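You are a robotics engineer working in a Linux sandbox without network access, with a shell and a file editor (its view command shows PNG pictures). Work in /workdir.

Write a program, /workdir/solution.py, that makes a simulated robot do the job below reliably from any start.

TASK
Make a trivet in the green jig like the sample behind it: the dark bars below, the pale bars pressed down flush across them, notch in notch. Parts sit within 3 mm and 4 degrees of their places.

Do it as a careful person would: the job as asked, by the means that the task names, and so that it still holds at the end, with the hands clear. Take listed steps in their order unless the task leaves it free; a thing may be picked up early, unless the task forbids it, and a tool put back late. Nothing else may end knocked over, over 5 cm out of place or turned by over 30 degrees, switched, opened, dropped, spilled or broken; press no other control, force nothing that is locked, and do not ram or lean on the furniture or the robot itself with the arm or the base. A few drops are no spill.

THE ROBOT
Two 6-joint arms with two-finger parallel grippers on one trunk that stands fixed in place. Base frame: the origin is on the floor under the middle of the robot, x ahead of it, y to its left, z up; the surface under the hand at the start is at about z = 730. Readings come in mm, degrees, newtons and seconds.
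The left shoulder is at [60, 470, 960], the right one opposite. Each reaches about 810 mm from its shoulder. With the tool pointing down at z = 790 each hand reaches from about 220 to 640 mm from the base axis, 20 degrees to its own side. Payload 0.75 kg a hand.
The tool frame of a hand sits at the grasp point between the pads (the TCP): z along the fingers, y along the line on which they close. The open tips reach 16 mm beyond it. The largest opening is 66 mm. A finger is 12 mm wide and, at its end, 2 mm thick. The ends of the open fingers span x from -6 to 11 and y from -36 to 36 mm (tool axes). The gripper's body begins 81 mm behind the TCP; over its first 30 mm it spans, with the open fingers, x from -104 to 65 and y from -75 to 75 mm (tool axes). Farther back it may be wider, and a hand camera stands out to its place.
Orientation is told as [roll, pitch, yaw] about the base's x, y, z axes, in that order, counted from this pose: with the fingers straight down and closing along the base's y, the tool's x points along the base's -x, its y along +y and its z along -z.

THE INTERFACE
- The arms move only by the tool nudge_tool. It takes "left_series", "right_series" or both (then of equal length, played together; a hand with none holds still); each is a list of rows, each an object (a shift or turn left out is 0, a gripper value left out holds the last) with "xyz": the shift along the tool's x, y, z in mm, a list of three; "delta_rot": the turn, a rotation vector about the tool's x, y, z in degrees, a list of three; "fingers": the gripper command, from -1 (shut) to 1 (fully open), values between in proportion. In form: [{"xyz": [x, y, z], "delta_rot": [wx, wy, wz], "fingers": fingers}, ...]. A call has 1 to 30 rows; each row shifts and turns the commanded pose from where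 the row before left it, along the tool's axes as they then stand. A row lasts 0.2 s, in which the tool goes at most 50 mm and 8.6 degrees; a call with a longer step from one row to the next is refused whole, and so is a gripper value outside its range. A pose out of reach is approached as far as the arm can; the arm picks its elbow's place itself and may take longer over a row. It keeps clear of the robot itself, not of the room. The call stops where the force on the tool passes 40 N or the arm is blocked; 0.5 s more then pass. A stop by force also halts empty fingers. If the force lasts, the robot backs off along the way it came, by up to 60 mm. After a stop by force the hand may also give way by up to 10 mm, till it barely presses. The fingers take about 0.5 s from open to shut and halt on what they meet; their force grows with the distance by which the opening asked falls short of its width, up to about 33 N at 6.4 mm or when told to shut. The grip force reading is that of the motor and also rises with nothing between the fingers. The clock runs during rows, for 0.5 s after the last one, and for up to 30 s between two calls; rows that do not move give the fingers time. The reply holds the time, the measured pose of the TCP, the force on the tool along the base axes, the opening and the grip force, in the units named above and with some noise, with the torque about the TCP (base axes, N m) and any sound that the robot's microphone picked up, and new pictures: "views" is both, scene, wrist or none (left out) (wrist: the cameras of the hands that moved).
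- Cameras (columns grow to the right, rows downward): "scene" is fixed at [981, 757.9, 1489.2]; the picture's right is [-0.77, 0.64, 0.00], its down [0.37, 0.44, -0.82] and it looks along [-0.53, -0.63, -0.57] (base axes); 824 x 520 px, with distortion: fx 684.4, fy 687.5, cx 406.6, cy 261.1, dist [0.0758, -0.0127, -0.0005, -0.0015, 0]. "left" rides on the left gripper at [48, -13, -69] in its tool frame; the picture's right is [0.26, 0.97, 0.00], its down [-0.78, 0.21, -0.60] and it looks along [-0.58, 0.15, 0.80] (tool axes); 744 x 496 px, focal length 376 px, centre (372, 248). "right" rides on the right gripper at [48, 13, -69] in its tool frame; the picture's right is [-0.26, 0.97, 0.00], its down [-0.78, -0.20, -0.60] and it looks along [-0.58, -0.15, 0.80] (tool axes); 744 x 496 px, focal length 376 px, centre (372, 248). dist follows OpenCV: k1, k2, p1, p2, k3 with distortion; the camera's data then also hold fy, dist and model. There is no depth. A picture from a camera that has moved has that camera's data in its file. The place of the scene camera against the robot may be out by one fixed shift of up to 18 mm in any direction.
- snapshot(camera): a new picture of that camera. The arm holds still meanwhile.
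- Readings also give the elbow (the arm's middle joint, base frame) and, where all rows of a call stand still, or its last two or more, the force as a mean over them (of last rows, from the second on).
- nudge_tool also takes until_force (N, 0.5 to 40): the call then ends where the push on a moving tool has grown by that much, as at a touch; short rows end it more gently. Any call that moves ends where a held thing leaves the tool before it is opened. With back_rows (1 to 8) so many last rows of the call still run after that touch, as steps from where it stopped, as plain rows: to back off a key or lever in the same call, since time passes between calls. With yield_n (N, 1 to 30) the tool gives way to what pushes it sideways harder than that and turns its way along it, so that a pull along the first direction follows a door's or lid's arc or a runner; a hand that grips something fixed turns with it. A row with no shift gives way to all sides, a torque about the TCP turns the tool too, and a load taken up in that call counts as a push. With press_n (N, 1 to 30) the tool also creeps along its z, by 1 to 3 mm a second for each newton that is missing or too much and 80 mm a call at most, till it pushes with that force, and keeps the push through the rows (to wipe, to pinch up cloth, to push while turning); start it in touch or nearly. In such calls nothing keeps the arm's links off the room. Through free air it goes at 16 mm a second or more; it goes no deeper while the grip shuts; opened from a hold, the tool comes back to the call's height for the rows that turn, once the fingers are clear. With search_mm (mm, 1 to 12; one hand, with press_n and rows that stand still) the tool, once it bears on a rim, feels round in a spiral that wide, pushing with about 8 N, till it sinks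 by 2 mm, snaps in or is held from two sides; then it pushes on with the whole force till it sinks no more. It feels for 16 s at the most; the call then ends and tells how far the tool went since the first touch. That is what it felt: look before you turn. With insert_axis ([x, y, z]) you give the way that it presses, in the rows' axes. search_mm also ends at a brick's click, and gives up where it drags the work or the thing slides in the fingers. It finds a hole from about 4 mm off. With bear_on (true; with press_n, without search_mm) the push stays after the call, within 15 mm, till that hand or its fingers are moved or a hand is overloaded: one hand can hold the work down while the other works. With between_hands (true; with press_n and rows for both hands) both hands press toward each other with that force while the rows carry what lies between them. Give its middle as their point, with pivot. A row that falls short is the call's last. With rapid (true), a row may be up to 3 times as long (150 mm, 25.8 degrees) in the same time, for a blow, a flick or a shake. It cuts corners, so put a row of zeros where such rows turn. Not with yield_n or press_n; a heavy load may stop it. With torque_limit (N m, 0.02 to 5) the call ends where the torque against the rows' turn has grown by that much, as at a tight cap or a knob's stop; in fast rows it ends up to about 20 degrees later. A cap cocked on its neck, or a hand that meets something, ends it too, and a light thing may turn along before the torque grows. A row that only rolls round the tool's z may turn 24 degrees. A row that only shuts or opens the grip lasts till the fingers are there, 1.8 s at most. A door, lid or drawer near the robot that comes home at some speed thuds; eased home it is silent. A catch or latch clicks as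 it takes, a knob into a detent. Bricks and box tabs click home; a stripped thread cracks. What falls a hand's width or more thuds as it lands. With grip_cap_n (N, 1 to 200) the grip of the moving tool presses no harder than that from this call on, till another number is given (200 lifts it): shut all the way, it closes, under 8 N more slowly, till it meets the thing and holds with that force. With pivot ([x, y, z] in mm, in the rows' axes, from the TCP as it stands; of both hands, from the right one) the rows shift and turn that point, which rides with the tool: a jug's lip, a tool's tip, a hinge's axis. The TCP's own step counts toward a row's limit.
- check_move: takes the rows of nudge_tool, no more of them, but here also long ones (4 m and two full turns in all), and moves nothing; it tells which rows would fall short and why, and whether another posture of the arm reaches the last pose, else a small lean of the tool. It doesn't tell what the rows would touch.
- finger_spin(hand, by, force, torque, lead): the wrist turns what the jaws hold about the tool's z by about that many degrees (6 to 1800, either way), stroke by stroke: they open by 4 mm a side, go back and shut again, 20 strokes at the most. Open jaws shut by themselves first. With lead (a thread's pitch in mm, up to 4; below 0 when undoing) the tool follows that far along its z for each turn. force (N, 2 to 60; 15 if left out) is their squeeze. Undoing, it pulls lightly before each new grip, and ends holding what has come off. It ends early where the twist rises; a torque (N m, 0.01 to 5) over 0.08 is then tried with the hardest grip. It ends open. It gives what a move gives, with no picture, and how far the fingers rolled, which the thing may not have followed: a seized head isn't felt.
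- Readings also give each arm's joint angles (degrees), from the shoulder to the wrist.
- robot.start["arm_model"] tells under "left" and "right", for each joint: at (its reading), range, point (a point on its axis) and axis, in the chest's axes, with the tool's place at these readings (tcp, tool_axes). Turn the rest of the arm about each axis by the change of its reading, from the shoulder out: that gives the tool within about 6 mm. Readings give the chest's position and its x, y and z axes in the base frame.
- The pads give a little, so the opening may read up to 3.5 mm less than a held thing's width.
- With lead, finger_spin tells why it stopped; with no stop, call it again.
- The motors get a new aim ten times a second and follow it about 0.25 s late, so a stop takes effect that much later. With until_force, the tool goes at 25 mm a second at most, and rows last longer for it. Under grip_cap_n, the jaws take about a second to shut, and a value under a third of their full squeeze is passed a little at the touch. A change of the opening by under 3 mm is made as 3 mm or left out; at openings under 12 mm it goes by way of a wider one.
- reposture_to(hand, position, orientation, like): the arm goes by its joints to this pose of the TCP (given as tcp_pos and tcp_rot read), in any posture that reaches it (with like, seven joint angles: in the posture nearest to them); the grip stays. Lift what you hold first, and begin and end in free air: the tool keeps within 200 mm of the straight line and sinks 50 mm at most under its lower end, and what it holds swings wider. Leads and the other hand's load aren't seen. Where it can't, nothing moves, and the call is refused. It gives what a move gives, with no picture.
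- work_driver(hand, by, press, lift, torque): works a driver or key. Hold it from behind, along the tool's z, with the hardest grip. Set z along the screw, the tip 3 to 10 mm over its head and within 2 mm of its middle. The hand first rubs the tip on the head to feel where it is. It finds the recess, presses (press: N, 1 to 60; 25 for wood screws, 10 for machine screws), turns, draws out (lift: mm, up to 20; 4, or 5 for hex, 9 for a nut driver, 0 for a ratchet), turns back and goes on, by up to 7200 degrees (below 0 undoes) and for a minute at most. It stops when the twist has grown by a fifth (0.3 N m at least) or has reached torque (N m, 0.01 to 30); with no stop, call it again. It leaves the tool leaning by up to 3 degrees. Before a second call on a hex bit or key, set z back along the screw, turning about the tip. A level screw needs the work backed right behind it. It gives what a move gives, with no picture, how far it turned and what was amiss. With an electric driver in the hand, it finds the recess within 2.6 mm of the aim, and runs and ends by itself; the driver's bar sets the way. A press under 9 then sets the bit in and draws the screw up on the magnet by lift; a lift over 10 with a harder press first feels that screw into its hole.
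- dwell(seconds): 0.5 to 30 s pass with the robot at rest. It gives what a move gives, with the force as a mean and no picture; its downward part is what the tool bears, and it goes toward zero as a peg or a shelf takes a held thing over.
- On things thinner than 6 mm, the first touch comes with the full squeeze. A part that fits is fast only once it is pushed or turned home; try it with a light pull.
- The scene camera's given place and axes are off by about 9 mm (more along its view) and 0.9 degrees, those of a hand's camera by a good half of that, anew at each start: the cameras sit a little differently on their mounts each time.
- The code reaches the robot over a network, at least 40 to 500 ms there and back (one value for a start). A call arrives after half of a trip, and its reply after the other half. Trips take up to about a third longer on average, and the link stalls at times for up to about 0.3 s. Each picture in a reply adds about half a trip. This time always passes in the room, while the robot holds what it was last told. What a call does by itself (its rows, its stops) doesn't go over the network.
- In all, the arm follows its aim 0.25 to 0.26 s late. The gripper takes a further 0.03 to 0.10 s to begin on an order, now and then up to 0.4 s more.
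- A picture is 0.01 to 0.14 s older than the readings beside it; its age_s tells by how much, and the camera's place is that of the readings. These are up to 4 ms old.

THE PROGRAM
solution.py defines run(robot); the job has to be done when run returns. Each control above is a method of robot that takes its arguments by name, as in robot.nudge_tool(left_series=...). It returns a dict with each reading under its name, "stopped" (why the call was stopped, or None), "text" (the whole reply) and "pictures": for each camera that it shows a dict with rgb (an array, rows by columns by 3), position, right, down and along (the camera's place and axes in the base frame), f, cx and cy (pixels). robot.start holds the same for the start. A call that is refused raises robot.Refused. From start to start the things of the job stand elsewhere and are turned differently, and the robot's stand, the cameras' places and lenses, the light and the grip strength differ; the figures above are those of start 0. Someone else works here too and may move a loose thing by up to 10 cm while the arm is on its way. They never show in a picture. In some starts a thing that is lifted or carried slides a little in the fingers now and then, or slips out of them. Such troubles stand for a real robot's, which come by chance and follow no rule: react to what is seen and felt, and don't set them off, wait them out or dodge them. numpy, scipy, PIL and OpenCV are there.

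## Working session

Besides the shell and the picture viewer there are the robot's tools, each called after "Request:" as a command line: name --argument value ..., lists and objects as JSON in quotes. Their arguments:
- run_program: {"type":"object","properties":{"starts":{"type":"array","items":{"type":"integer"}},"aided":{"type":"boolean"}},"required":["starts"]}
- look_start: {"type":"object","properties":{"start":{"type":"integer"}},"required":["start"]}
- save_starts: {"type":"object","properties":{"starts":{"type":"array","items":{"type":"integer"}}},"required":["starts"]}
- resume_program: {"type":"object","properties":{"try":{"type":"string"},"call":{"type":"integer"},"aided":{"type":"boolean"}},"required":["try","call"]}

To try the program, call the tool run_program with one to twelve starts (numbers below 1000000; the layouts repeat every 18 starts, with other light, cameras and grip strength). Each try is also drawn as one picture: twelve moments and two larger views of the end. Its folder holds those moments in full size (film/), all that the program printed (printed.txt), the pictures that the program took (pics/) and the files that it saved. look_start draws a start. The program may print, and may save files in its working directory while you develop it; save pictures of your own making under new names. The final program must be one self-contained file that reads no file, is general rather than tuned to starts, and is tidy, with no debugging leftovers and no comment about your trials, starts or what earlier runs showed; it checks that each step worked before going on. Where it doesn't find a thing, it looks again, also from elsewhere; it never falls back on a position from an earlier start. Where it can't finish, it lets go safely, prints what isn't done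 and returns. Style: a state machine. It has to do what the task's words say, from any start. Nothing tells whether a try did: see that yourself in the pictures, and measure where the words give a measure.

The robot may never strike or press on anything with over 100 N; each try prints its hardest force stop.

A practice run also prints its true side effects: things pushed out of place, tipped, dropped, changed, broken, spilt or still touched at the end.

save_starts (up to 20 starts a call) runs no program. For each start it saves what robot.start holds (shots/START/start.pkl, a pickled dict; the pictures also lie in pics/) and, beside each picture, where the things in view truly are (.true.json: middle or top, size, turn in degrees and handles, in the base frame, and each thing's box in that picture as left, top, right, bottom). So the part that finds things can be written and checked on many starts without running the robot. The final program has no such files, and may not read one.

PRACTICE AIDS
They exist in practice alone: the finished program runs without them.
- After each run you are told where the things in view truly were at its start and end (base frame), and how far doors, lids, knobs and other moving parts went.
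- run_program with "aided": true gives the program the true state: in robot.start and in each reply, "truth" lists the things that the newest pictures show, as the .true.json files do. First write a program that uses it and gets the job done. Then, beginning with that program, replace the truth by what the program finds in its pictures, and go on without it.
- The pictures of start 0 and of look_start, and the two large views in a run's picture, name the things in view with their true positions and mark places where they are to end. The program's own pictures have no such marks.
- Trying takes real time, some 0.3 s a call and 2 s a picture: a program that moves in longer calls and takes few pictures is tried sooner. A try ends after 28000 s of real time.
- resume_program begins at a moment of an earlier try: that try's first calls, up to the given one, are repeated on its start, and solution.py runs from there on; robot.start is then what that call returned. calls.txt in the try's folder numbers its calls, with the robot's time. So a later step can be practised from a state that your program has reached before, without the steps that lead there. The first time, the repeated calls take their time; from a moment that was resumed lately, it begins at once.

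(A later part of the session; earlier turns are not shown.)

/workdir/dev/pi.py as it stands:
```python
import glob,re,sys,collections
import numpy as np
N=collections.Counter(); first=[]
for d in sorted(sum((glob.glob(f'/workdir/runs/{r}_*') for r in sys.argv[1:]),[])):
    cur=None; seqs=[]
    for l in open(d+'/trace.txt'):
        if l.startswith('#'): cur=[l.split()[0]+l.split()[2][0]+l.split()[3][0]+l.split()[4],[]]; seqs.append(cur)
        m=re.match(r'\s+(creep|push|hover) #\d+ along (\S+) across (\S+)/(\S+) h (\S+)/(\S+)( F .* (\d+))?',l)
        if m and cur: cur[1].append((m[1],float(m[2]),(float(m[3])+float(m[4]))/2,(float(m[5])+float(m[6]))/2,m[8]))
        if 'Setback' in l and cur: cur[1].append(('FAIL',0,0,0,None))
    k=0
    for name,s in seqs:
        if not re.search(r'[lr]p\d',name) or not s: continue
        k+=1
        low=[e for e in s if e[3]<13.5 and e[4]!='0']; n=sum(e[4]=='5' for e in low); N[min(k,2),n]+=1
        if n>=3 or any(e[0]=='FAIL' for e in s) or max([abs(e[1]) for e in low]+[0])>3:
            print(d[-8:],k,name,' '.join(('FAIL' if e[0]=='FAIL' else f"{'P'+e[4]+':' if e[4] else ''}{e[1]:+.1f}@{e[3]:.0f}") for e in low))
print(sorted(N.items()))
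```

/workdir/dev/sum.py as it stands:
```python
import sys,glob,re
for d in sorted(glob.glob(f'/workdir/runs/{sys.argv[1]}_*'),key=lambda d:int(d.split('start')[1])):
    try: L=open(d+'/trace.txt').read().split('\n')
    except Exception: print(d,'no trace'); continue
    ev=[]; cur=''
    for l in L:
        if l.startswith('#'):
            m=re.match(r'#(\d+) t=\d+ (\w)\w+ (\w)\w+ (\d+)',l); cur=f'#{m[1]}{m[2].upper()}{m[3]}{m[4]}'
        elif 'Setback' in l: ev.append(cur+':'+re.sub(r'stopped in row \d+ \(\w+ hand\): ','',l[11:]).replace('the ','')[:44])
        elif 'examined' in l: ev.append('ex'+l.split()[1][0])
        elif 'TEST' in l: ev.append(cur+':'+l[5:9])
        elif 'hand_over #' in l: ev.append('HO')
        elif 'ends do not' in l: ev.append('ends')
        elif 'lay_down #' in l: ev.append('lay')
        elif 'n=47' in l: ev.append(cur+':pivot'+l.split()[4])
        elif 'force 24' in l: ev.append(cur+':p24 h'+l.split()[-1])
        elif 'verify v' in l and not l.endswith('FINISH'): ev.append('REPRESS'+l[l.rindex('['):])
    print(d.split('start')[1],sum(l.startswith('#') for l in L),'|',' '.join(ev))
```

Request:
run_program --starts '[300,301,302,303,304,305,306,307,308,309,310,311]'

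```text
start 300: the program ran to its end; ended at 874 s after 480 calls; force stops 0; side effects: none; picture: runs/022_start300/film.png
truly, at the start (base frame, mm): long trivet bar middle [612.0, 154.0, 739.0], turned 0.0 degrees; medium trivet bar middle [588.0, 114.0, 739.0], turned 5.0 degrees; medium trivet bar middle [582.0, 190.0, 739.0], turned -4.0 degrees; short trivet bar middle [345.0, 197.0, 739.0], turned -105.0 degrees; short trivet bar middle [448.0, 220.0, 739.0], turned -99.0 degrees; long trivet bar middle [624.0, -250.0, 739.0], turned 6.0 degrees; medium trivet bar middle [582.0, -187.0, 739.0], turned 4.0 degrees; medium trivet bar middle [601.0, -326.0, 739.0], turned -8.0 degrees; short trivet bar middle [351.0, -178.0, 739.0], turned -99.0 degrees; short trivet bar middle [436.0, -286.0, 739.0], turned -71.0 degrees; tea light middle [610.0, 447.0, 738.0], turned -90.0 degrees
truly, at the end (base frame, mm): long trivet bar middle [519.0, -41.0, 751.0], turned 180.0 degrees; medium trivet bar middle [519.0, -3.0, 751.0], turned 0.0 degrees; medium trivet bar middle [519.0, -79.0, 751.0], turned 180.0 degrees; short trivet bar middle [520.0, 35.0, 751.0], turned 180.0 degrees; short trivet bar middle [519.0, -117.0, 751.0], turned 180.0 degrees; long trivet bar middle [519.0, -41.0, 751.0], turned 90.0 degrees; medium trivet bar middle [557.0, -41.0, 751.0], turned 90.0 degrees; medium trivet bar middle [481.0, -41.0, 751.0], turned -90.0 degrees; short trivet bar middle [444.0, -40.0, 751.0], turned -90.0 degrees; short trivet bar middle [595.0, -41.0, 751.0], turned 90.0 degrees
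setbacks 5 calls 481 clock 874.1 real 1397 cpu 83

start 301: the program ran to its end; ended at 648 s after 356 calls; force stops 0; side effects: none; picture: runs/022_start301/film.png
truly, at the start (base frame, mm): long trivet bar middle [527.0, 218.0, 739.0], turned 3.0 degrees; medium trivet bar middle [504.0, 177.0, 739.0], turned -3.0 degrees; medium trivet bar middle [433.0, 291.0, 739.0], turned 10.0 degrees; short trivet bar middle [256.0, 223.0, 739.0], turned -95.0 degrees; short trivet bar middle [304.0, 227.0, 739.0], turned -85.0 degrees; long trivet bar middle [494.0, -205.0, 739.0], turned 2.0 degrees; medium trivet bar middle [471.0, -125.0, 739.0], turned 0.0 degrees; medium trivet bar middle [505.0, -262.0, 739.0], turned -10.0 degrees; short trivet bar middle [260.0, -247.0, 739.0], turned -72.0 degrees; short trivet bar middle [358.0, -248.0, 739.0], turned -95.0 degrees; sample trivet middle [690.0, 10.0, 739.0], turned -90.0 degrees; tea light middle [510.0, 497.0, 738.0], turned -90.0 degrees
truly, at the end (base frame, mm): long trivet bar middle [420.0, 10.0, 751.0], turned 0.0 degrees; medium trivet bar middle [420.0, 48.0, 751.0], turned 0.0 degrees; medium trivet bar middle [420.0, -28.0, 751.0], turned 0.0 degrees; short trivet bar middle [420.0, -66.0, 751.0], turned 0.0 degrees; short trivet bar middle [420.0, 85.0, 751.0], turned 0.0 degrees; long trivet bar middle [420.0, 10.0, 751.0], turned 90.0 degrees; medium trivet bar middle [458.0, 10.0, 751.0], turned 90.0 degrees; medium trivet bar middle [382.0, 9.0, 751.0], turned 90.0 degrees; short trivet bar middle [496.0, 9.0, 751.0], turned -90.0 degrees; short trivet bar middle [344.0, 9.0, 751.0], turned -90.0 degrees; tea light middle [510.0, 497.0, 738.0], turned -90.0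 degrees; fondue fork middle [524.0, 660.0, 818.0], turned -90.0 degrees; burner cup middle [510.0, 575.0, 739.0], turned -90.0 degrees; fondue fork middle [568.0, 660.0, 818.0], turned -90.0 degrees; fondue fork middle [612.0, 660.0, 818.0], turned -90.0 degrees; fondue pot middle [670.0, 535.0, 765.0], turned 0.0 degrees
setbacks 0 calls 357 clock 648.1 real 1056 cpu 49

start 302: the program ran to its end; ended at 633 s after 362 calls; force stops 0; side effects: none; picture: runs/022_start302/film.png
truly, at the start (base frame, mm): long trivet bar middle [512.0, 173.0, 739.0], turned 4.0 degrees; medium trivet bar middle [540.0, 117.0, 739.0], turned 0.0 degrees; medium trivet bar middle [489.0, 211.0, 739.0], turned 0.0 degrees; short trivet bar middle [308.0, 198.0, 739.0], turned -105.0 degrees; short trivet bar middle [366.0, 188.0, 739.0], turned -89.0 degrees; long trivet bar middle [544.0, -241.0, 739.0], turned 1.0 degrees; medium trivet bar middle [528.0, -201.0, 739.0], turned -3.0 degrees; medium trivet bar middle [509.0, -330.0, 739.0], turned 6.0 degrees; short trivet bar middle [319.0, -208.0, 739.0], turned -85.0 degrees; short trivet bar middle [368.0, -266.0, 739.0], turned -104.0 degrees
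truly, at the end (base frame, mm): long trivet bar middle [469.0, -41.0, 751.0], turned 0.0 degrees; medium trivet bar middle [470.0, -3.0, 751.0], turned 0.0 degrees; medium trivet bar middle [469.0, -79.0, 751.0], turned 180.0 degrees; short trivet bar middle [469.0, -117.0, 751.0], turned 180.0 degrees; short trivet bar middle [470.0, 35.0, 751.0], turned 0.0 degrees; long trivet bar middle [470.0, -40.0, 751.0], turned 90.0 degrees; medium trivet bar middle [507.0, -41.0, 751.0], turned 90.0 degrees; medium trivet bar middle [432.0, -40.0, 751.0], turned 90.0 degrees; short trivet bar middle [545.0, -41.0, 751.0], turned 90.0 degrees; short trivet bar middle [394.0, -40.0, 751.0], turned -90.0 degrees; fondue fork middle [574.0, 610.0, 818.0], turned -90.0 degrees; tea light middle [560.0, 447.0, 738.0], turned -90.0 degrees; burner cup middle [560.0, 525.0, 739.0], turned -90.0 degrees; fondue fork middle [618.0, 610.0, 818.0], turned -90.0 degrees; fondue fork middle [662.0, 610.0, 818.0], turned -90.0 degrees; fork holder middle [640.0, 610.0, 773.0], turned 0.0 degrees
setbacks 0 calls 363 clock 632.8 real 1063 cpu 53

start 303: the program ran to its end; ended at 726 s after 370 calls; force stops 0; side effects: none; picture: runs/022_start303/film.png
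truly, at the start (base frame, mm): long trivet bar middle [506.0, 161.0, 739.0], turned 2.0 degrees; medium trivet bar middle [483.0, 105.0, 739.0], turned 0.0 degrees; medium trivet bar middle [554.0, 251.0, 739.0], turned 23.0 degrees; short trivet bar middle [320.0, 164.0, 739.0], turned -81.0 degrees; short trivet bar middle [360.0, 170.0, 739.0], turned -90.0 degrees; long trivet bar middle [535.0, -256.0, 739.0], turned 0.0 degrees; medium trivet bar middle [486.0, -201.0, 739.0], turned 14.0 degrees; medium trivet bar middle [547.0, -332.0, 739.0], turned -7.0 degrees; short trivet bar middle [310.0, -153.0, 739.0], turned -75.0 degrees; short trivet bar middle [358.0, -292.0, 739.0], turned -96.0 degrees; tea light middle [560.0, 447.0, 738.0], turned -90.0 degrees
truly, at the end (base frame, mm): long trivet bar middle [469.0, -40.0, 751.0], turned 0.0 degrees; medium trivet bar middle [470.0, -2.0, 751.0], turned 0.0 degrees; medium trivet bar middle [469.0, -78.0, 751.0], turned 180.0 degrees; short trivet bar middle [470.0, 36.0, 751.0], turned 0.0 degrees; short trivet bar middle [470.0, -116.0, 751.0], turned 180.0 degrees; long trivet bar middle [470.0, -40.0, 751.0], turned 90.0 degrees; medium trivet bar middle [432.0, -40.0, 751.0], turned 90.0 degrees; medium trivet bar middle [508.0, -41.0, 751.0], turned 90.0 degrees; short trivet bar middle [394.0, -41.0, 751.0], turned -90.0 degrees; short trivet bar middle [545.0, -41.0, 751.0], turned 90.0 degrees; tea light middle [560.0, 447.0, 738.0], turned -90.0 degrees; burner cup middle [560.0, 525.0, 739.0], turned -90.0 degrees
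setbacks 0 calls 371 clock 726.0 real 1176 cpu 67

start 304: the program ran to its end; ended at 846 s after 412 calls; force stops 0; side effects: none; picture: runs/022_start304/film.png
truly, at the start (base frame, mm): long trivet bar middle [545.0, 163.0, 739.0], turned -3.0 degrees; medium trivet bar middle [568.0, 113.0, 739.0], turned 1.0 degrees; medium trivet bar middle [589.0, 237.0, 739.0], turned -24.0 degrees; short trivet bar middle [340.0, 194.0, 739.0], turned -99.0 degrees; short trivet bar middle [390.0, 161.0, 739.0], turned -96.0 degrees; long trivet bar middle [563.0, -240.0, 739.0], turned -2.0 degrees; medium trivet bar middle [556.0, -181.0, 739.0], turned -1.0 degrees; medium trivet bar middle [555.0, -319.0, 739.0], turned -13.0 degrees; short trivet bar middle [375.0, -232.0, 739.0], turned -95.0 degrees; short trivet bar middle [425.0, -280.0, 739.0], turned -96.0 degrees; tea light middle [610.0, 447.0, 738.0], turned -90.0 degrees
truly, at the end (base frame, mm): long trivet bar middle [519.0, -41.0, 751.0], turned 0.0 degrees; medium trivet bar middle [519.0, -3.0, 751.0], turned 0.0 degrees; medium trivet bar middle [519.0, -79.0, 751.0], turned 180.0 degrees; short trivet bar middle [520.0, -117.0, 751.0], turned 180.0 degrees; short trivet bar middle [520.0, 35.0, 751.0], turned 0.0 degrees; long trivet bar middle [520.0, -40.0, 751.0], turned 90.0 degrees; medium trivet bar middle [558.0, -41.0, 751.0], turned 90.0 degrees; medium trivet bar middle [482.0, -40.0, 751.0], turned 90.0 degrees; short trivet bar middle [444.0, -40.0, 751.0], turned -90.0 degrees; short trivet bar middle [595.0, -41.0, 751.0], turned -90.0 degrees; tea light middle [610.0, 447.0, 738.0], turned -90.0 degrees; fondue fork middle [624.0, 610.0, 818.0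], turned -90.0 degrees; burner cup middle [610.0, 525.0, 739.0], turned -90.0 degrees; fondue fork middle [668.0, 610.0, 818.0], turned -90.0 degrees
setbacks 1 calls 413 clock 845.4 real 1287 cpu 68

start 305: the program ran to its end; ended at 1040 s after 451 calls; force stops 0; side effects: none; picture: runs/022_start305/film.png
truly, at the start (base frame, mm): long trivet bar middle [596.0, 210.0, 739.0], turned 5.0 degrees; medium trivet bar middle [578.0, 171.0, 739.0], turned 0.0 degrees; medium trivet bar middle [602.0, 298.0, 739.0], turned 19.0 degrees; short trivet bar middle [351.0, 178.0, 739.0], turned -96.0 degrees; short trivet bar middle [404.0, 229.0, 739.0], turned -96.0 degrees; long trivet bar middle [578.0, -195.0, 739.0], turned 5.0 degrees; medium trivet bar middle [550.0, -134.0, 739.0], turned 0.0 degrees; medium trivet bar middle [564.0, -244.0, 739.0], turned -7.0 degrees; short trivet bar middle [323.0, -181.0, 739.0], turned -90.0 degrees; short trivet bar middle [385.0, -204.0, 739.0], turned -115.0 degrees
truly, at the end (base frame, mm): long trivet bar middle [520.0, 10.0, 751.0], turned 0.0 degrees; medium trivet bar middle [520.0, 48.0, 751.0], turned 0.0 degrees; medium trivet bar middle [520.0, -28.0, 751.0], turned 0.0 degrees; short trivet bar middle [520.0, -66.0, 751.0], turned -180.0 degrees; short trivet bar middle [519.0, 86.0, 751.0], turned 0.0 degrees; long trivet bar middle [520.0, 10.0, 751.0], turned 90.0 degrees; medium trivet bar middle [557.0, 10.0, 751.0], turned 90.0 degrees; medium trivet bar middle [482.0, 10.0, 751.0], turned 90.0 degrees; short trivet bar middle [595.0, 10.0, 751.0], turned -90.0 degrees; short trivet bar middle [443.0, 10.0, 751.0], turned 90.0 degrees; tea light middle [610.0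, 497.0, 738.0], turned -90.0 degrees
setbacks 2 calls 452 clock 1039.8 real 1464 cpu 86

start 306: the program ran to its end; ended at 679 s after 365 calls; force stops 0; side effects: none; picture: runs/022_start306/film.png
truly, at the start (base frame, mm): long trivet bar middle [484.0, 121.0, 739.0], turned -4.0 degrees; medium trivet bar middle [549.0, 51.0, 739.0], turned 0.0 degrees; medium trivet bar middle [523.0, 180.0, 739.0], turned 12.0 degrees; short trivet bar middle [245.0, 53.0, 739.0], turned -95.0 degrees; short trivet bar middle [295.0, 142.0, 739.0], turned -93.0 degrees; long trivet bar middle [478.0, -305.0, 739.0], turned -2.0 degrees; medium trivet bar middle [538.0, -258.0, 739.0], turned 175.0 degrees; medium trivet bar middle [488.0, -369.0, 739.0], turned -2.0 degrees; short trivet bar middle [262.0, -335.0, 739.0], turned -81.0 degrees; short trivet bar middle [321.0, -344.0, 739.0], turned -101.0 degrees
truly, at the end (base frame, mm): long trivet bar middle [420.0, -90.0, 751.0], turned 0.0 degrees; medium trivet bar middle [420.0, -128.0, 751.0], turned 0.0 degrees; medium trivet bar middle [420.0, -52.0, 751.0], turned 0.0 degrees; short trivet bar middle [420.0, -166.0, 751.0], turned 0.0 degrees; short trivet bar middle [420.0, -14.0, 751.0], turned 180.0 degrees; long trivet bar middle [420.0, -90.0, 751.0], turned 90.0 degrees; medium trivet bar middle [458.0, -90.0, 751.0], turned -90.0 degrees; medium trivet bar middle [382.0, -90.0, 751.0], turned 90.0 degrees; short trivet bar middle [495.0, -91.0, 751.0], turned -90.0 degrees; short trivet bar middle [344.0, -91.0, 751.0], turned -90.0 degrees; tea light middle [510.0, 397.0, 738.0], turned -90.0 degrees; burner cup middle [510.0, 475.0, 739.0], turned -90.0 degrees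; fondue pot middle [669.0, 435.0, 765.0], turned 0.0 degrees
setbacks 0 calls 366 clock 678.6 real 1084 cpu 62

start 307: the program ran to its end; ended at 730 s after 383 calls; force stops 0; side effects: none; picture: runs/022_start307/film.png
truly, at the start (base frame, mm): long trivet bar middle [554.0, 111.0, 739.0], turned -1.0 degrees; medium trivet bar middle [524.0, 55.0, 739.0], turned 4.0 degrees; medium trivet bar middle [547.0, 181.0, 739.0], turned -10.0 degrees; short trivet bar middle [297.0, 38.0, 739.0], turned -100.0 degrees; short trivet bar middle [370.0, 160.0, 739.0], turned -90.0 degrees; long trivet bar middle [537.0, -286.0, 739.0], turned -1.0 degrees; medium trivet bar middle [540.0, -236.0, 739.0], turned 4.0 degrees; medium trivet bar middle [594.0, -362.0, 739.0], turned 1.0 degrees; short trivet bar middle [309.0, -245.0, 739.0], turned -78.0 degrees; short trivet bar middle [385.0, -303.0, 739.0], turned 95.0 degrees; tea light middle [560.0, 397.0, 738.0], turned -90.0 degrees; sample sign middle [740.0, 105.0, 750.0], turned -90.0 degrees; burner cup middle [560.0, 475.0, 739.0], turned -90.0 degrees
truly, at the end (base frame, mm): long trivet bar middle [469.0, -91.0, 751.0], turned 180.0 degrees; medium trivet bar middle [469.0, -53.0, 751.0], turned 0.0 degrees; medium trivet bar middle [469.0, -129.0, 751.0], turned 180.0 degrees; short trivet bar middle [469.0, -167.0, 751.0], turned 180.0 degrees; short trivet bar middle [469.0, -15.0, 751.0], turned 180.0 degrees; long trivet bar middle [470.0, -91.0, 751.0], turned 90.0 degrees; medium trivet bar middle [507.0, -91.0, 751.0], turned 90.0 degrees; medium trivet bar middle [432.0, -91.0, 751.0], turned 90.0 degrees; short trivet bar middle [394.0, -90.0, 751.0],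 turned -90.0 degrees; short trivet bar middle [545.0, -91.0, 751.0], turned 90.0 degrees; burner cup middle [560.0, 475.0, 739.0], turned -90.0 degrees; tea light middle [560.0, 397.0, 738.0], turned -90.0 degrees
setbacks 1 calls 384 clock 729.6 real 1145 cpu 57

start 308: the program ran to its end; ended at 819 s after 405 calls; force stops 0; side effects: none; picture: runs/022_start308/film.png
truly, at the start (base frame, mm): long trivet bar middle [607.0, 272.0, 739.0], turned 1.0 degrees; medium trivet bar middle [558.0, 226.0, 739.0], turned 1.0 degrees; medium trivet bar middle [536.0, 354.0, 739.0], turned -32.0 degrees; short trivet bar middle [377.0, 257.0, 739.0], turned -93.0 degrees; short trivet bar middle [422.0, 279.0, 739.0], turned -93.0 degrees; long trivet bar middle [561.0, -154.0, 739.0], turned -4.0 degrees; medium trivet bar middle [557.0, -101.0, 739.0], turned -8.0 degrees; medium trivet bar middle [605.0, -212.0, 739.0], turned -3.0 degrees; short trivet bar middle [335.0, -126.0, 739.0], turned -95.0 degrees; short trivet bar middle [397.0, -156.0, 739.0], turned -69.0 degrees
truly, at the end (base frame, mm): long trivet bar middle [520.0, 60.0, 751.0], turned 0.0 degrees; medium trivet bar middle [520.0, 22.0, 751.0], turned 0.0 degrees; medium trivet bar middle [520.0, 98.0, 751.0], turned 0.0 degrees; short trivet bar middle [520.0, 136.0, 751.0], turned 0.0 degrees; short trivet bar middle [519.0, -16.0, 751.0], turned 180.0 degrees; long trivet bar middle [520.0, 60.0, 751.0], turned 90.0 degrees; medium trivet bar middle [482.0, 60.0, 751.0], turned 90.0 degrees; medium trivet bar middle [557.0, 60.0, 751.0], turned -90.0 degrees; short trivet bar middle [444.0, 60.0, 751.0], turned -90.0 degrees; short trivet bar middle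 [595.0, 60.0, 751.0], turned -90.0 degrees; tea light middle [610.0, 547.0, 738.0], turned -90.0 degrees; burner cup middle [610.0, 625.0, 739.0], turned -90.0 degrees; fondue fork middle [624.0, 710.0, 818.0], turned -90.0 degrees
setbacks 0 calls 406 clock 819.0 real 1243 cpu 74

start 309: the program ran to its end; ended at 778 s after 384 calls; force stops 0; side effects: none; picture: runs/022_start309/film.png
truly, at the start (base frame, mm): long trivet bar middle [534.0, 150.0, 739.0], turned 1.0 degrees; medium trivet bar middle [495.0, 107.0, 739.0], turned 2.0 degrees; medium trivet bar middle [610.0, 231.0, 739.0], turned -27.0 degrees; short trivet bar middle [293.0, 98.0, 739.0], turned -74.0 degrees; short trivet bar middle [361.0, 218.0, 739.0], turned -87.0 degrees; long trivet bar middle [501.0, -240.0, 739.0], turned -1.0 degrees; medium trivet bar middle [561.0, -189.0, 739.0], turned 3.0 degrees; medium trivet bar middle [526.0, -283.0, 739.0], turned -2.0 degrees; short trivet bar middle [315.0, -228.0, 739.0], turned -91.0 degrees; short trivet bar middle [369.0, -254.0, 739.0], turned -89.0 degrees; sample trivet middle [740.0, -40.0, 739.0], turned -90.0 degrees
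truly, at the end (base frame, mm): long trivet bar middle [469.0, -40.0, 751.0], turned 0.0 degrees; medium trivet bar middle [469.0, -78.0, 751.0], turned -180.0 degrees; medium trivet bar middle [470.0, -2.0, 751.0], turned 0.0 degrees; short trivet bar middle [470.0, 35.0, 751.0], turned 0.0 degrees; short trivet bar middle [470.0, -117.0, 751.0], turned 180.0 degrees; long trivet bar middle [470.0, -40.0, 751.0], turned 90.0 degrees; medium trivet bar middle [508.0, -41.0, 751.0], turned 90.0 degrees; medium trivet bar middle [432.0, -40.0, 751.0], turned 90.0 degrees; short trivet bar middle [394.0, -40.0, 751.0], turned -90.0 degrees; short trivet bar middle [545.0, -40.0, 751.0], turned 90.0 degrees; fondue fork middle [574.0, 610.0, 818.0], turned -90.0 degrees; tea light middle [560.0, 447.0, 738.0], turned -90.0 degrees; burner cup middle [560.0, 525.0, 739.0], turned -90.0 degrees; fondue fork middle [618.0, 610.0, 818.0], turned -90.0 degrees; fondue fork middle [662.0, 610.0, 818.0], turned -90.0 degrees; fork holder middle [640.0, 610.0, 773.0], turned 0.0 degrees
setbacks 0 calls 385 clock 778.2 real 1205 cpu 51

start 310: the program ran to its end; ended at 849 s after 441 calls; force stops 0; side effects: none; picture: runs/022_start310/film.png
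truly, at the start (base frame, mm): long trivet bar middle [482.0, 72.0, 739.0], turned -1.0 degrees; medium trivet bar middle [550.0, 22.0, 739.0], turned 0.0 degrees; medium trivet bar middle [549.0, 135.0, 739.0], turned -9.0 degrees; short trivet bar middle [252.0, 28.0, 739.0], turned -81.0 degrees; short trivet bar middle [319.0, 83.0, 739.0], turned -93.0 degrees; long trivet bar middle [459.0, -341.0, 739.0], turned -2.0 degrees; medium trivet bar middle [541.0, -282.0, 739.0], turned 4.0 degrees; medium trivet bar middle [434.0, -401.0, 739.0], turned 6.0 degrees; short trivet bar middle [258.0, -295.0, 739.0], turned -78.0 degrees; short trivet bar middle [308.0, -397.0, 739.0], turned -93.0 degrees; tea light middle [510.0, 347.0, 738.0], turned -90.0 degrees; sample sign middle [690.0, 55.0, 750.0], turned -90.0 degrees
truly, at the end (base frame, mm): long trivet bar middle [420.0, -140.0, 751.0], turned -180.0 degrees; medium trivet bar middle [420.0, -178.0, 751.0], turned 0.0 degrees; medium trivet bar middle [420.0, -102.0, 751.0], turned 0.0 degrees; short trivet bar middle [420.0, -64.0, 751.0], turned -180.0 degrees; short trivet bar middle [420.0, -216.0, 751.0], turned 0.0 degrees; long trivet bar middle [420.0, -140.0, 751.0], turned 90.0 degrees; medium trivet bar middle [458.0, -140.0, 751.0], turned 90.0 degrees; medium trivet bar middle [382.0, -140.0, 751.0], turned 90.0 degrees; short trivet bar middle [495.0, -140.0, 751.0], turned -90.0 degrees; short trivet bar middle [343.0, -141.0, 751.0], turned -90.0 degrees; tea light middle [510.0, 347.0, 738.0], turned -90.0 degrees
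setbacks 3 calls 442 clock 849.4 real 1317 cpu 72

start 311: the program ran to its end; ended at 835 s after 363 calls; force stops 0; side effects: none; picture: runs/022_start311/film.png
truly, at the start (base frame, mm): long trivet bar middle [494.0, 59.0, 739.0], turned 4.0 degrees; medium trivet bar middle [537.0, 1.0, 739.0], turned -1.0 degrees; medium trivet bar middle [480.0, 160.0, 739.0], turned 28.0 degrees; short trivet bar middle [300.0, -16.0, 739.0], turned -87.0 degrees; short trivet bar middle [354.0, 69.0, 739.0], turned -88.0 degrees; long trivet bar middle [588.0, -343.0, 739.0], turned 2.0 degrees; medium trivet bar middle [482.0, -293.0, 739.0], turned 0.0 degrees; medium trivet bar middle [576.0, -414.0, 739.0], turned 3.0 degrees; short trivet bar middle [307.0, -274.0, 739.0], turned -95.0 degrees; short trivet bar middle [407.0, -378.0, 739.0], turned -75.0 degrees
truly, at the end (base frame, mm): long trivet bar middle [470.0, -141.0, 751.0], turned 0.0 degrees; medium trivet bar middle [469.0, -103.0, 751.0], turned 0.0 degrees; medium trivet bar middle [470.0, -179.0, 751.0], turned 180.0 degrees; short trivet bar middle [470.0, -216.0, 751.0], turned -180.0 degrees; short trivet bar middle [469.0, -64.0, 751.0], turned 180.0 degrees; long trivet bar middle [470.0, -140.0, 751.0], turned 90.0 degrees; medium trivet bar middle [508.0, -140.0, 751.0], turned 90.0 degrees; medium trivet bar middle [432.0, -140.0, 751.0], turned 90.0 degrees; short trivet bar middle [394.0, -141.0, 751.0], turned -90.0 degrees; short trivet bar middle [546.0, -141.0, 751.0], turned 90.0 degrees; fondue fork middle [574.0, 510.0, 818.0], turned -90.0 degrees; burner cup middle [560.0, 425.0, 739.0], turned -90.0 degrees; tea light middle [560.0, 347.0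, 738.0], turned -90.0 degrees; fork holder middle [640.0, 510.0, 773.0], turned 0.0 degrees
setbacks 0 calls 364 clock 834.5 real 1244 cpu 77
```

```bash
cd /workdir; dev/py dev/sum.py 022; python3 dev/pi.py 022
```

```text
300 15 | lay lay lay #261Rp190:INSERT: bar rests on rim #261Rp190:INSERT: bar rests on rim #261Rp190:INSERT: bar rests on rim #261Rp190:INSERT: bar rests on rim lay REPRESS[] -> CHOOSE exT #392Rp190:GRASP: held thing left tool; commanded pose  exT
301 10 | 
302 11 | lay
303 12 | exT lay
304 13 | #87Rd124:CARRY: held thing left tool; commanded pose  exT HO lay lay
305 12 | ends ends exF exT ends ends exF exT #228Rp190:PUSH_IN: bar did not go down exT #321Lp218:PUSH_IN: bar did not go down
306 12 | lay lay
307 13 | lay lay #268Rp190:GRASP: held thing left tool; commanded pose  exT
308 14 | exT exT lay ends exT lay
309 12 | lay lay
310 15 | ends exT #80Rd190:INSERT: bar has moved in fingers lay exT #104Rd190:GRASP: held thing left tool; commanded pose  exT lay #202Rd190:CARRY: held thing left tool; commanded pose  exT HO lay
311 12 | exF exT lay
start300 2 #261rp190 FAIL FAIL FAIL FAIL
start300 5 #392rp190 FAIL
start302 1 #194rp190 -0.8@9 P5:-0.6@9 -0.7@9 P5:-0.6@9 -0.9@4 P5:-1.1@2
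start304 4 #337rp190 P4:-6.9@11 -3.9@9 -2.7@10 +0.5@8 P5:-0.7@-2
start305 2 #228rp190 P4:-7.1@9 -7.5@8 FAIL -0.2@6 P5:-0.6@0
start305 3 #271rp218 P4:-8.1@9 -7.1@10 -2.5@10 -2.0@10 -1.9@9 P5:-1.6@7 P10:-3.2@6
start305 4 #321lp218 +2.2@12 +2.2@11 +2.1@11 +1.7@10 P5:+1.5@9 +1.5@9 +1.2@9 +1.1@9 +1.0@9 P5:+1.0@9 +1.0@9 P5:+0.6@9 FAIL -0.5@8 P5:-0.1@2 P10:+0.2@-0
start305 6 #411lp124 +0.2@13 -0.0@9 P5:+1.2@3 P10:+3.4@-2
start307 3 #268rp190 FAIL
start309 3 #276rp124 +0.4@12 +1.1@8 P5:+0.8@7 +0.3@12 +0.2@12 +0.2@12 -0.6@9 P5:-0.3@8 +0.4@8 P5:-1.1@1
[((1, 1), 10), ((1, 2), 1), ((1, 3), 1), ((2, 0), 3), ((2, 1), 46), ((2, 2), 1), ((2, 3), 1), ((2, 4), 1)]
```

View /workdir/runs/022_start300/film.png

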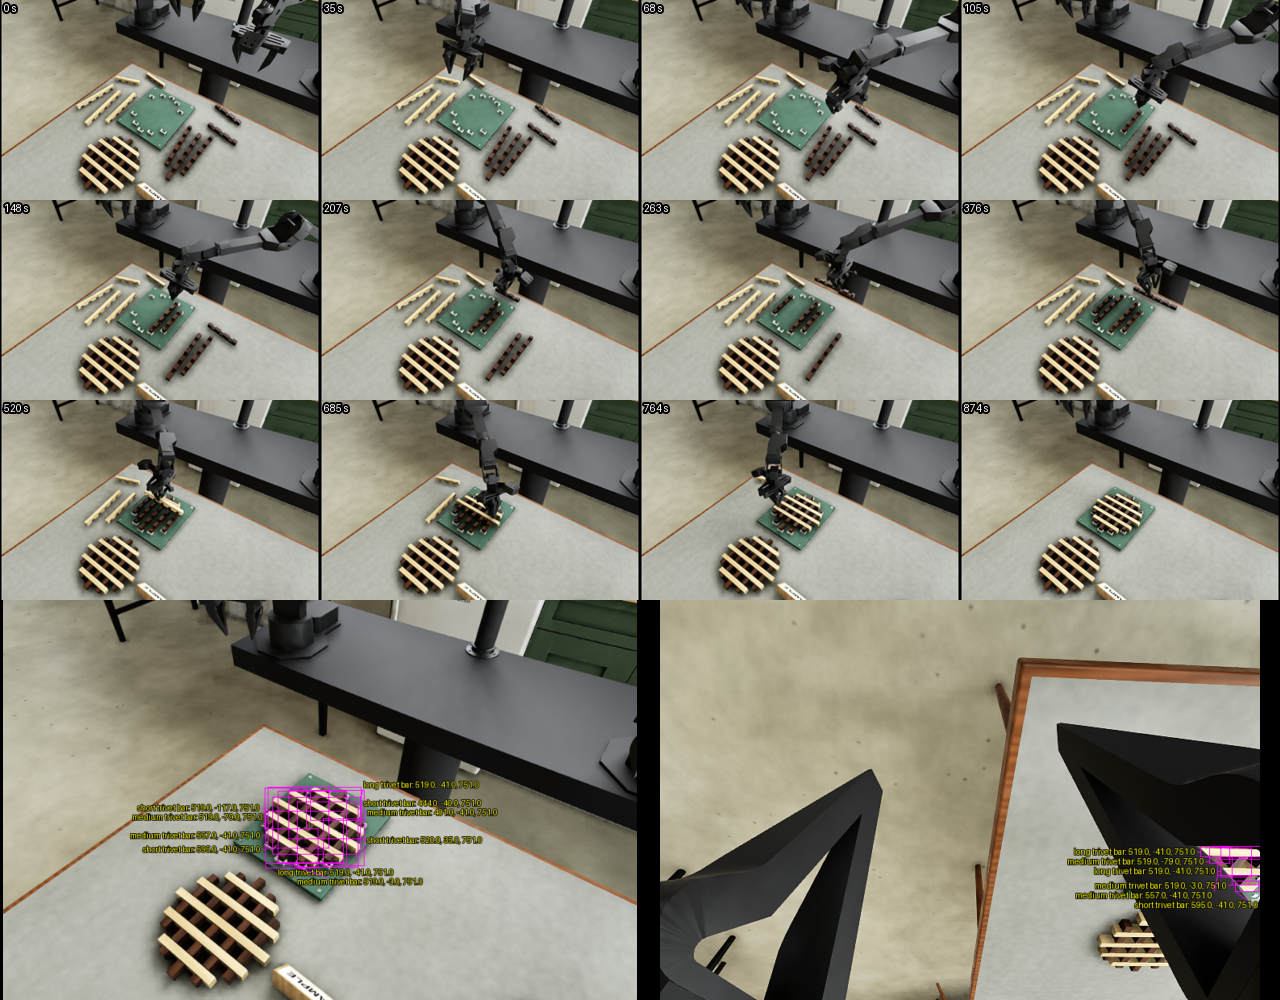

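```bash
cd /workdir; awk '/^#261/,/^#3[0-9][0-9]/' runs/022_start300/trace.txt | cut -c1-170 | head -70; echo; awk '/^#228/,/^#321/' runs/022_start305/trace.txt | grep -v "fit v" | cut -c1-150 | head -70
```

```text
#261 t=463 right pale 190 mm bar [ 602.6 -329.1  739. ] -> 1 cost 0.4 tilt -0 off 18 roll 0 lean 0
   fit v66 approach n=2 0.98  bar [-0.5 -0.2  0. ] [-0.  0. -0.] tool [ 0.5 -1.3 -1.5] op 50.1
     hover #263 [ 0.2 -3.1 33.6]
   fit v67 approach n=2 0.98  bar [0.1 0.1 0. ] [ 0. -0. -0.] tool [ 0.1  0.  -0.7] op 50.1
     creep #264 [ 1.7 -0.1 16.2]
     creep #265 [0.6 0.2 3.2]
     creep #266 [ 1.1  1.  -0.5]
     creep #267 [-1.1 -0.2 -0.7]
   fit v68 carry n=3 0.84  bar [-1.9 -1.   1.3] [ 4.2 -0.7 -0.1] tool [ 0.2 -1.1 -0.3] op 13.0
   fit v69 insert n=3 0.85  bar [-1.4  0.7 -5.6] [2.7 4.3 0.9] tool [ 0.3 -0.1 -0.3] op 13.0
     hover #271 along 1.6 across -0.3/-0.8 h 48.8/54.4
   fit v70 insert n=3 0.79  bar [-0.2  0.  -0.1] [-0.   0.2  0. ] tool [-0.2  0.3  0.4] op 13.0
     hover #272 along -0.8 across -0.2/-1.2 h 30.9/34.7
   fit v71 insert n=3 0.75  bar [-0.1  0.  -0.1] [-0.1  0.1  0. ] tool [-0.1 -0.1 -0.3] op 13.0
     creep #273 along 1.2 across 1.0/-0.2 h 26.7/30.1
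     creep #274 along 0.1 across 1.2/0.2 h 20.2/22.2
     creep #275 along 1.0 across 0.7/0.1 h 17.4/18.9
     push #276 along 1.0 across 0.8/0.2 h 17.4/18.9 F [-2.1 -2.1  6.2] 4
   stopped in insert the bar rests on the rim
Setback in INSERT: the bar rests on the rim
   recover #277 -> CARRY
   fit v72 carry n=3 0.83  bar [-0.  0. -0.] [-0.1  0.   0. ] tool [-0.3 -0.3 -0.3] op 13.0
   fit v73 insert n=3 0.85  bar [-0.1  0.  -0. ] [-0.1  0.   0. ] tool [-0.4 -0.1 -0.2] op 13.0
     hover #279 along -0.7 across 1.4/1.6 h 36.7/40.0
   fit v74 insert n=3 0.80  bar [-0.  0. -0.] [-0.1  0.   0. ] tool [-0.2  0.4  0. ] op 13.0
     hover #280 along 0.6 across -0.9/-0.7 h 35.0/39.6
   fit v75 insert n=3 0.78  bar [ 0.  0. -0.] [-0.1 -0.   0. ] tool [ 0.1 -0.1 -0. ] op 13.0
     creep #281 along 0.3 across 0.8/0.9 h 26.7/30.1
     creep #282 along -1.6 across 1.8/1.7 h 19.9/21.6
     creep #283 along -1.6 across 1.5/1.6 h 19.7/21.5
     creep #284 along -0.9 across 0.3/0.6 h 18.1/20.2
     creep #285 along 1.0 across 0.1/0.7 h 17.1/19.7
     push #286 along 1.2 across 0.5/1.0 h 17.3/19.6 F [-10.9 -11.1   5.7] 4
   stopped in insert the bar rests on the rim
Setback in INSERT: the bar rests on the rim
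   recover #287 -> CARRY
   fit v76 carry n=3 0.83  bar [ 0.1  0.  -0. ] [-0.1 -0.   0. ] tool [-0.1 -0.5 -0.2] op 13.0
   fit v77 insert n=3 0.85  bar [ 0.1  0.  -0. ] [-0.1 -0.   0. ] tool [-0.1  0.1  0. ] op 13.0
     hover #289 along 0.8 across -2.1/-0.9 h 42.7/45.7
   fit v78 insert n=3 0.81  bar [ 0.  0. -0.] [-0.1 -0.   0. ] tool [-0.1  0.1 -0. ] op 13.0
     hover #290 along 0.9 across 0.1/1.0 h 32.1/36.2
   fit v79 insert n=3 0.78  bar [ 0.  0. -0.] [-0.1 -0.   0. ] tool [ 0.  -0.1  0. ] op 13.0
     creep #291 along 0.3 across -0.1/1.2 h 28.6/31.7
     creep #292 along -0.1 across -0.7/0.4 h 20.7/23.2
     creep #293 along 0.7 across -0.9/0.1 h 18.2/20.4
     push #294 along 0.6 across 0.2/0.6 h 17.4/19.3 F [ 0.2 -1.3  6.6] 4
   stopped in insert the bar rests on the rim
Setback in INSERT: the bar rests on the rim
   recover #295 -> CARRY
   fit v80 carry n=3 0.75  bar [-0.2  0.  -0.1] [-0.   0.1  0. ] tool [-0.2 -0.   0.1] op 13.0
   fit v81 insert n=3 0.83  bar [ 0.1  0.  -0.7] [0.2 1.9 0.2] tool [-0.   0.2 -0.2] op 13.0
     hover #297 along -0.1 across -0.6/0.4 h 45.2/49.6
   fit v82 insert n=3 0.81  bar [-0.   0.  -0.1] [-0.1  0.1  0. ] tool [-0.   0.1 -0. ] op 13.0
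     hover #298 along -1.1 across 0.5/1.3 h 32.7/35.4
   fit v83 insert n=3 0.77  bar [ 0.  0. -0.] [-0.1  0.   0. ] tool [-0.3  0.1  0.1] op 13.0
     creep #299 along 1.4 across -1.4/-0.6 h 25.4/28.1
     creep #300 along -0.1 across 0.2/1.1 h 22.8/24.4
     creep #301 along 0.0 across -0.0/1.1 h 21.0/21.9
     creep #302 along 0.9 across -1.4/0.4 h 19.0/20.4
     push #303 along 1.1 across -0.5/-0.1 h 18.4/20.7 F [-3.3 -5.1  6.7] 4
   stopped in insert the bar rests on the rim
Setback in INSERT: the bar rests on the rim
   recover #304 -> CARRY
   fit v84 carry n=3 0.82  bar [-0.2  0.  -0.8] [-0.3  1.9 -0.2] tool [ 0.  -0.5 -0. ] op 13.0
   fit v85 lay_down n=3 0.76  bar [ 0.1 -0.   0.2] [-0.1 -0.2  0. ] tool [-0.8 -0.1  1.1] op 13.0
     hover #306 z ends [758.  754.3] [ 1.2 -0.4  2.1]
     creep #307 z ends [746.4 744.3] [-5.7 -9.9  5.2]
     creep #308 z ends [743.5 740.9] [ -8.5 -12.1   7.9]
     push #309 z ends [743.3 741.2] [-1.8 -0.8  6.1]
   lay_down #309 -> RELEASE

#228 t=566 right pale 190 mm bar [ 559.2 -248.8  739. ] -> 1 cost 0.8 tilt -14 off -17 roll 0 lean 0
     hover #230 [-0.4 -1.  33.3]
     creep #231 [ 1.4  0.4 16.1]
     creep #232 [-2.  -0.9  6.1]
     creep #233 [-1.2 -1.2  0. ]
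     creep #234 [-0.9 -0.9 -0.8]
     hover #238 along -1.5 across 0.2/0.8 h 43.7/41.0
     hover #239 along 0.3 across 0.5/-0.3 h 38.1/34.6
     creep #240 along 0.9 across -0.2/-1.2 h 29.7/26.9
     creep #241 along 0.5 across 0.6/-0.6 h 22.0/20.5
     creep #242 along -0.2 across -1.8/-2.0 h 18.1/16.1
     push #243 along -7.1 across 0.6/0.6 h 6.7/10.6 F [11.6 11.4  3.8] 4
     creep #244 along -7.5 across 0.6/0.4 h 6.0/10.8
   stopped in push_in the bar did not go down
Setback in PUSH_IN: the bar did not go down
   recover #245 -> CARRY
     hover #247 along -1.3 across 1.8/0.7 h 42.1/39.9
     hover #248 along 1.2 across -1.3/-1.9 h 40.2/36.7
     creep #249 along -0.6 across -0.4/0.4 h 28.3/26.4
     creep #250 along -0.3 across 0.7/1.5 h 21.4/20.6
     creep #251 along -0.6 across 1.2/1.5 h 14.7/14.5
     creep #252 along -0.2 across -0.4/0.3 h 6.2/6.1
     push #253 along -0.6 across 0.1/0.4 h -0.5/0.7 F [12.9 15.   8.3] 5
     push #254 along 0.3 across -0.7/-0.7 h 3.8/4.4 F [-2.4 -2.9  0.7] 0
   inspect [0.1 1.6] [ 0.  0. 89.] -> PRESS
     hover #259 [481.6 -67.7 782.1] [-6.2 -7.2  1.1]
     creep #260 [480.6 -68.1 771.5] [ -9.9 -11.7   2.7]
     push #261 [477.2 -68.3 759.7] [-10.9 -12.3  20.6]
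   press_on right lean 0 p190 force 17 h -0.3
     hover #266 [481.   84.1 776.4] [ 14.4 -13.   -2.9]
     creep #267 [481.5  82.2 773.6] [-5.7  4.4  2.1]
     creep #268 [480.2  84.8 769.4] [ 2.4 -0.9  2.5]
     push #269 [478.4  87.2 759.9] [-16.4  13.6  24. ]
   press_on left lean 1 p190 force 17 h -0.1
   press #271 -> CHOOSE
#271 t=647 right pale 218 mm bar [ 574.7 -199.3  739. ] -> 2 cost 2.4 tilt 14 off 54 roll 0 lean 0
     hover #274 [-1.7  1.2 31.3]
     creep #275 [-0.1  0.4 17.5]
     creep #276 [-0.1  0.7  6.3]
     creep #277 [ 0.4 -0.3  0.7]
     hover #282 along -1.1 across -0.0/0.5 h 39.5/42.1
     hover #283 along 2.8 across -0.2/-0.1 h 35.0/39.5
     creep #284 along 0.0 across -0.3/-1.4 h 25.4/28.4
     creep #285 along 0.8 across 0.8/0.3 h 23.0/25.0
     creep #286 along -0.4 across 0.9/0.6 h 21.0/22.6
     creep #287 along -1.0 across -0.2/-1.0 h 15.0/16.3
     push #288 along -8.1 across -0.2/-0.4 h 12.0/5.9 F [-9.6 -7.4  2.7] 4
     creep #289 along -7.1 across 0.3/1.1 h 13.3/5.9
     creep #290 along -2.5 across -0.7/1.1 h 13.0/6.8
     creep #291 along -2.0 across -0.8/0.9 h 12.6/6.7
     creep #292 along -1.9 across -0.6/1.2 h 11.9/5.9
     push #293 along -1.6 across -1.0/0.9 h 9.4/5.3 F [11. 10. 14.] 5
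     push #294 along -3.2 across -1.2/2.1 h 9.7/2.8 F [11.7 15.1 18.7] 10
     push #295 along -4.0 across -0.7/1.3 h 10.3/3.8 F [-2.5 -2.   0.5] 0
   inspect [ 0.7 10.9] [-0.  1. 89.] -> PRESS
     hover #300 [517.9 -63.6 785.1] [1.8 1.3 2.3]
     creep #301 [517.2 -63.2 774.4] [-9.9 -9.9  1.9]
     creep #302 [518.2 -62.5 774. ] [-3.2 -2.8  2. ]
     creep #303 [516.8 -64.1 771.3] [-5.  -3.7  1.1]
     push #304 [516.5 -65.8 767.6] [-4.9 -5.  23.3]
   press_on right lean 10 p218 force 17 h 7.0
     hover #309 [524.9  82.8 780.2] [13.3 -8.7 -2.9]
     creep #310 [525.2  81.1 770. ] [-13.3  10.8   2.4]
     push #311 [525.3  82.3 769.1] [ 1.2 -1.3 23.7]
   press_on left lean 9 p218 force 17 h 8.3
   press #313 -> CHOOSE
   find v84 left []
   find v85 left []
   find v86 right []
   find v87 left []
```

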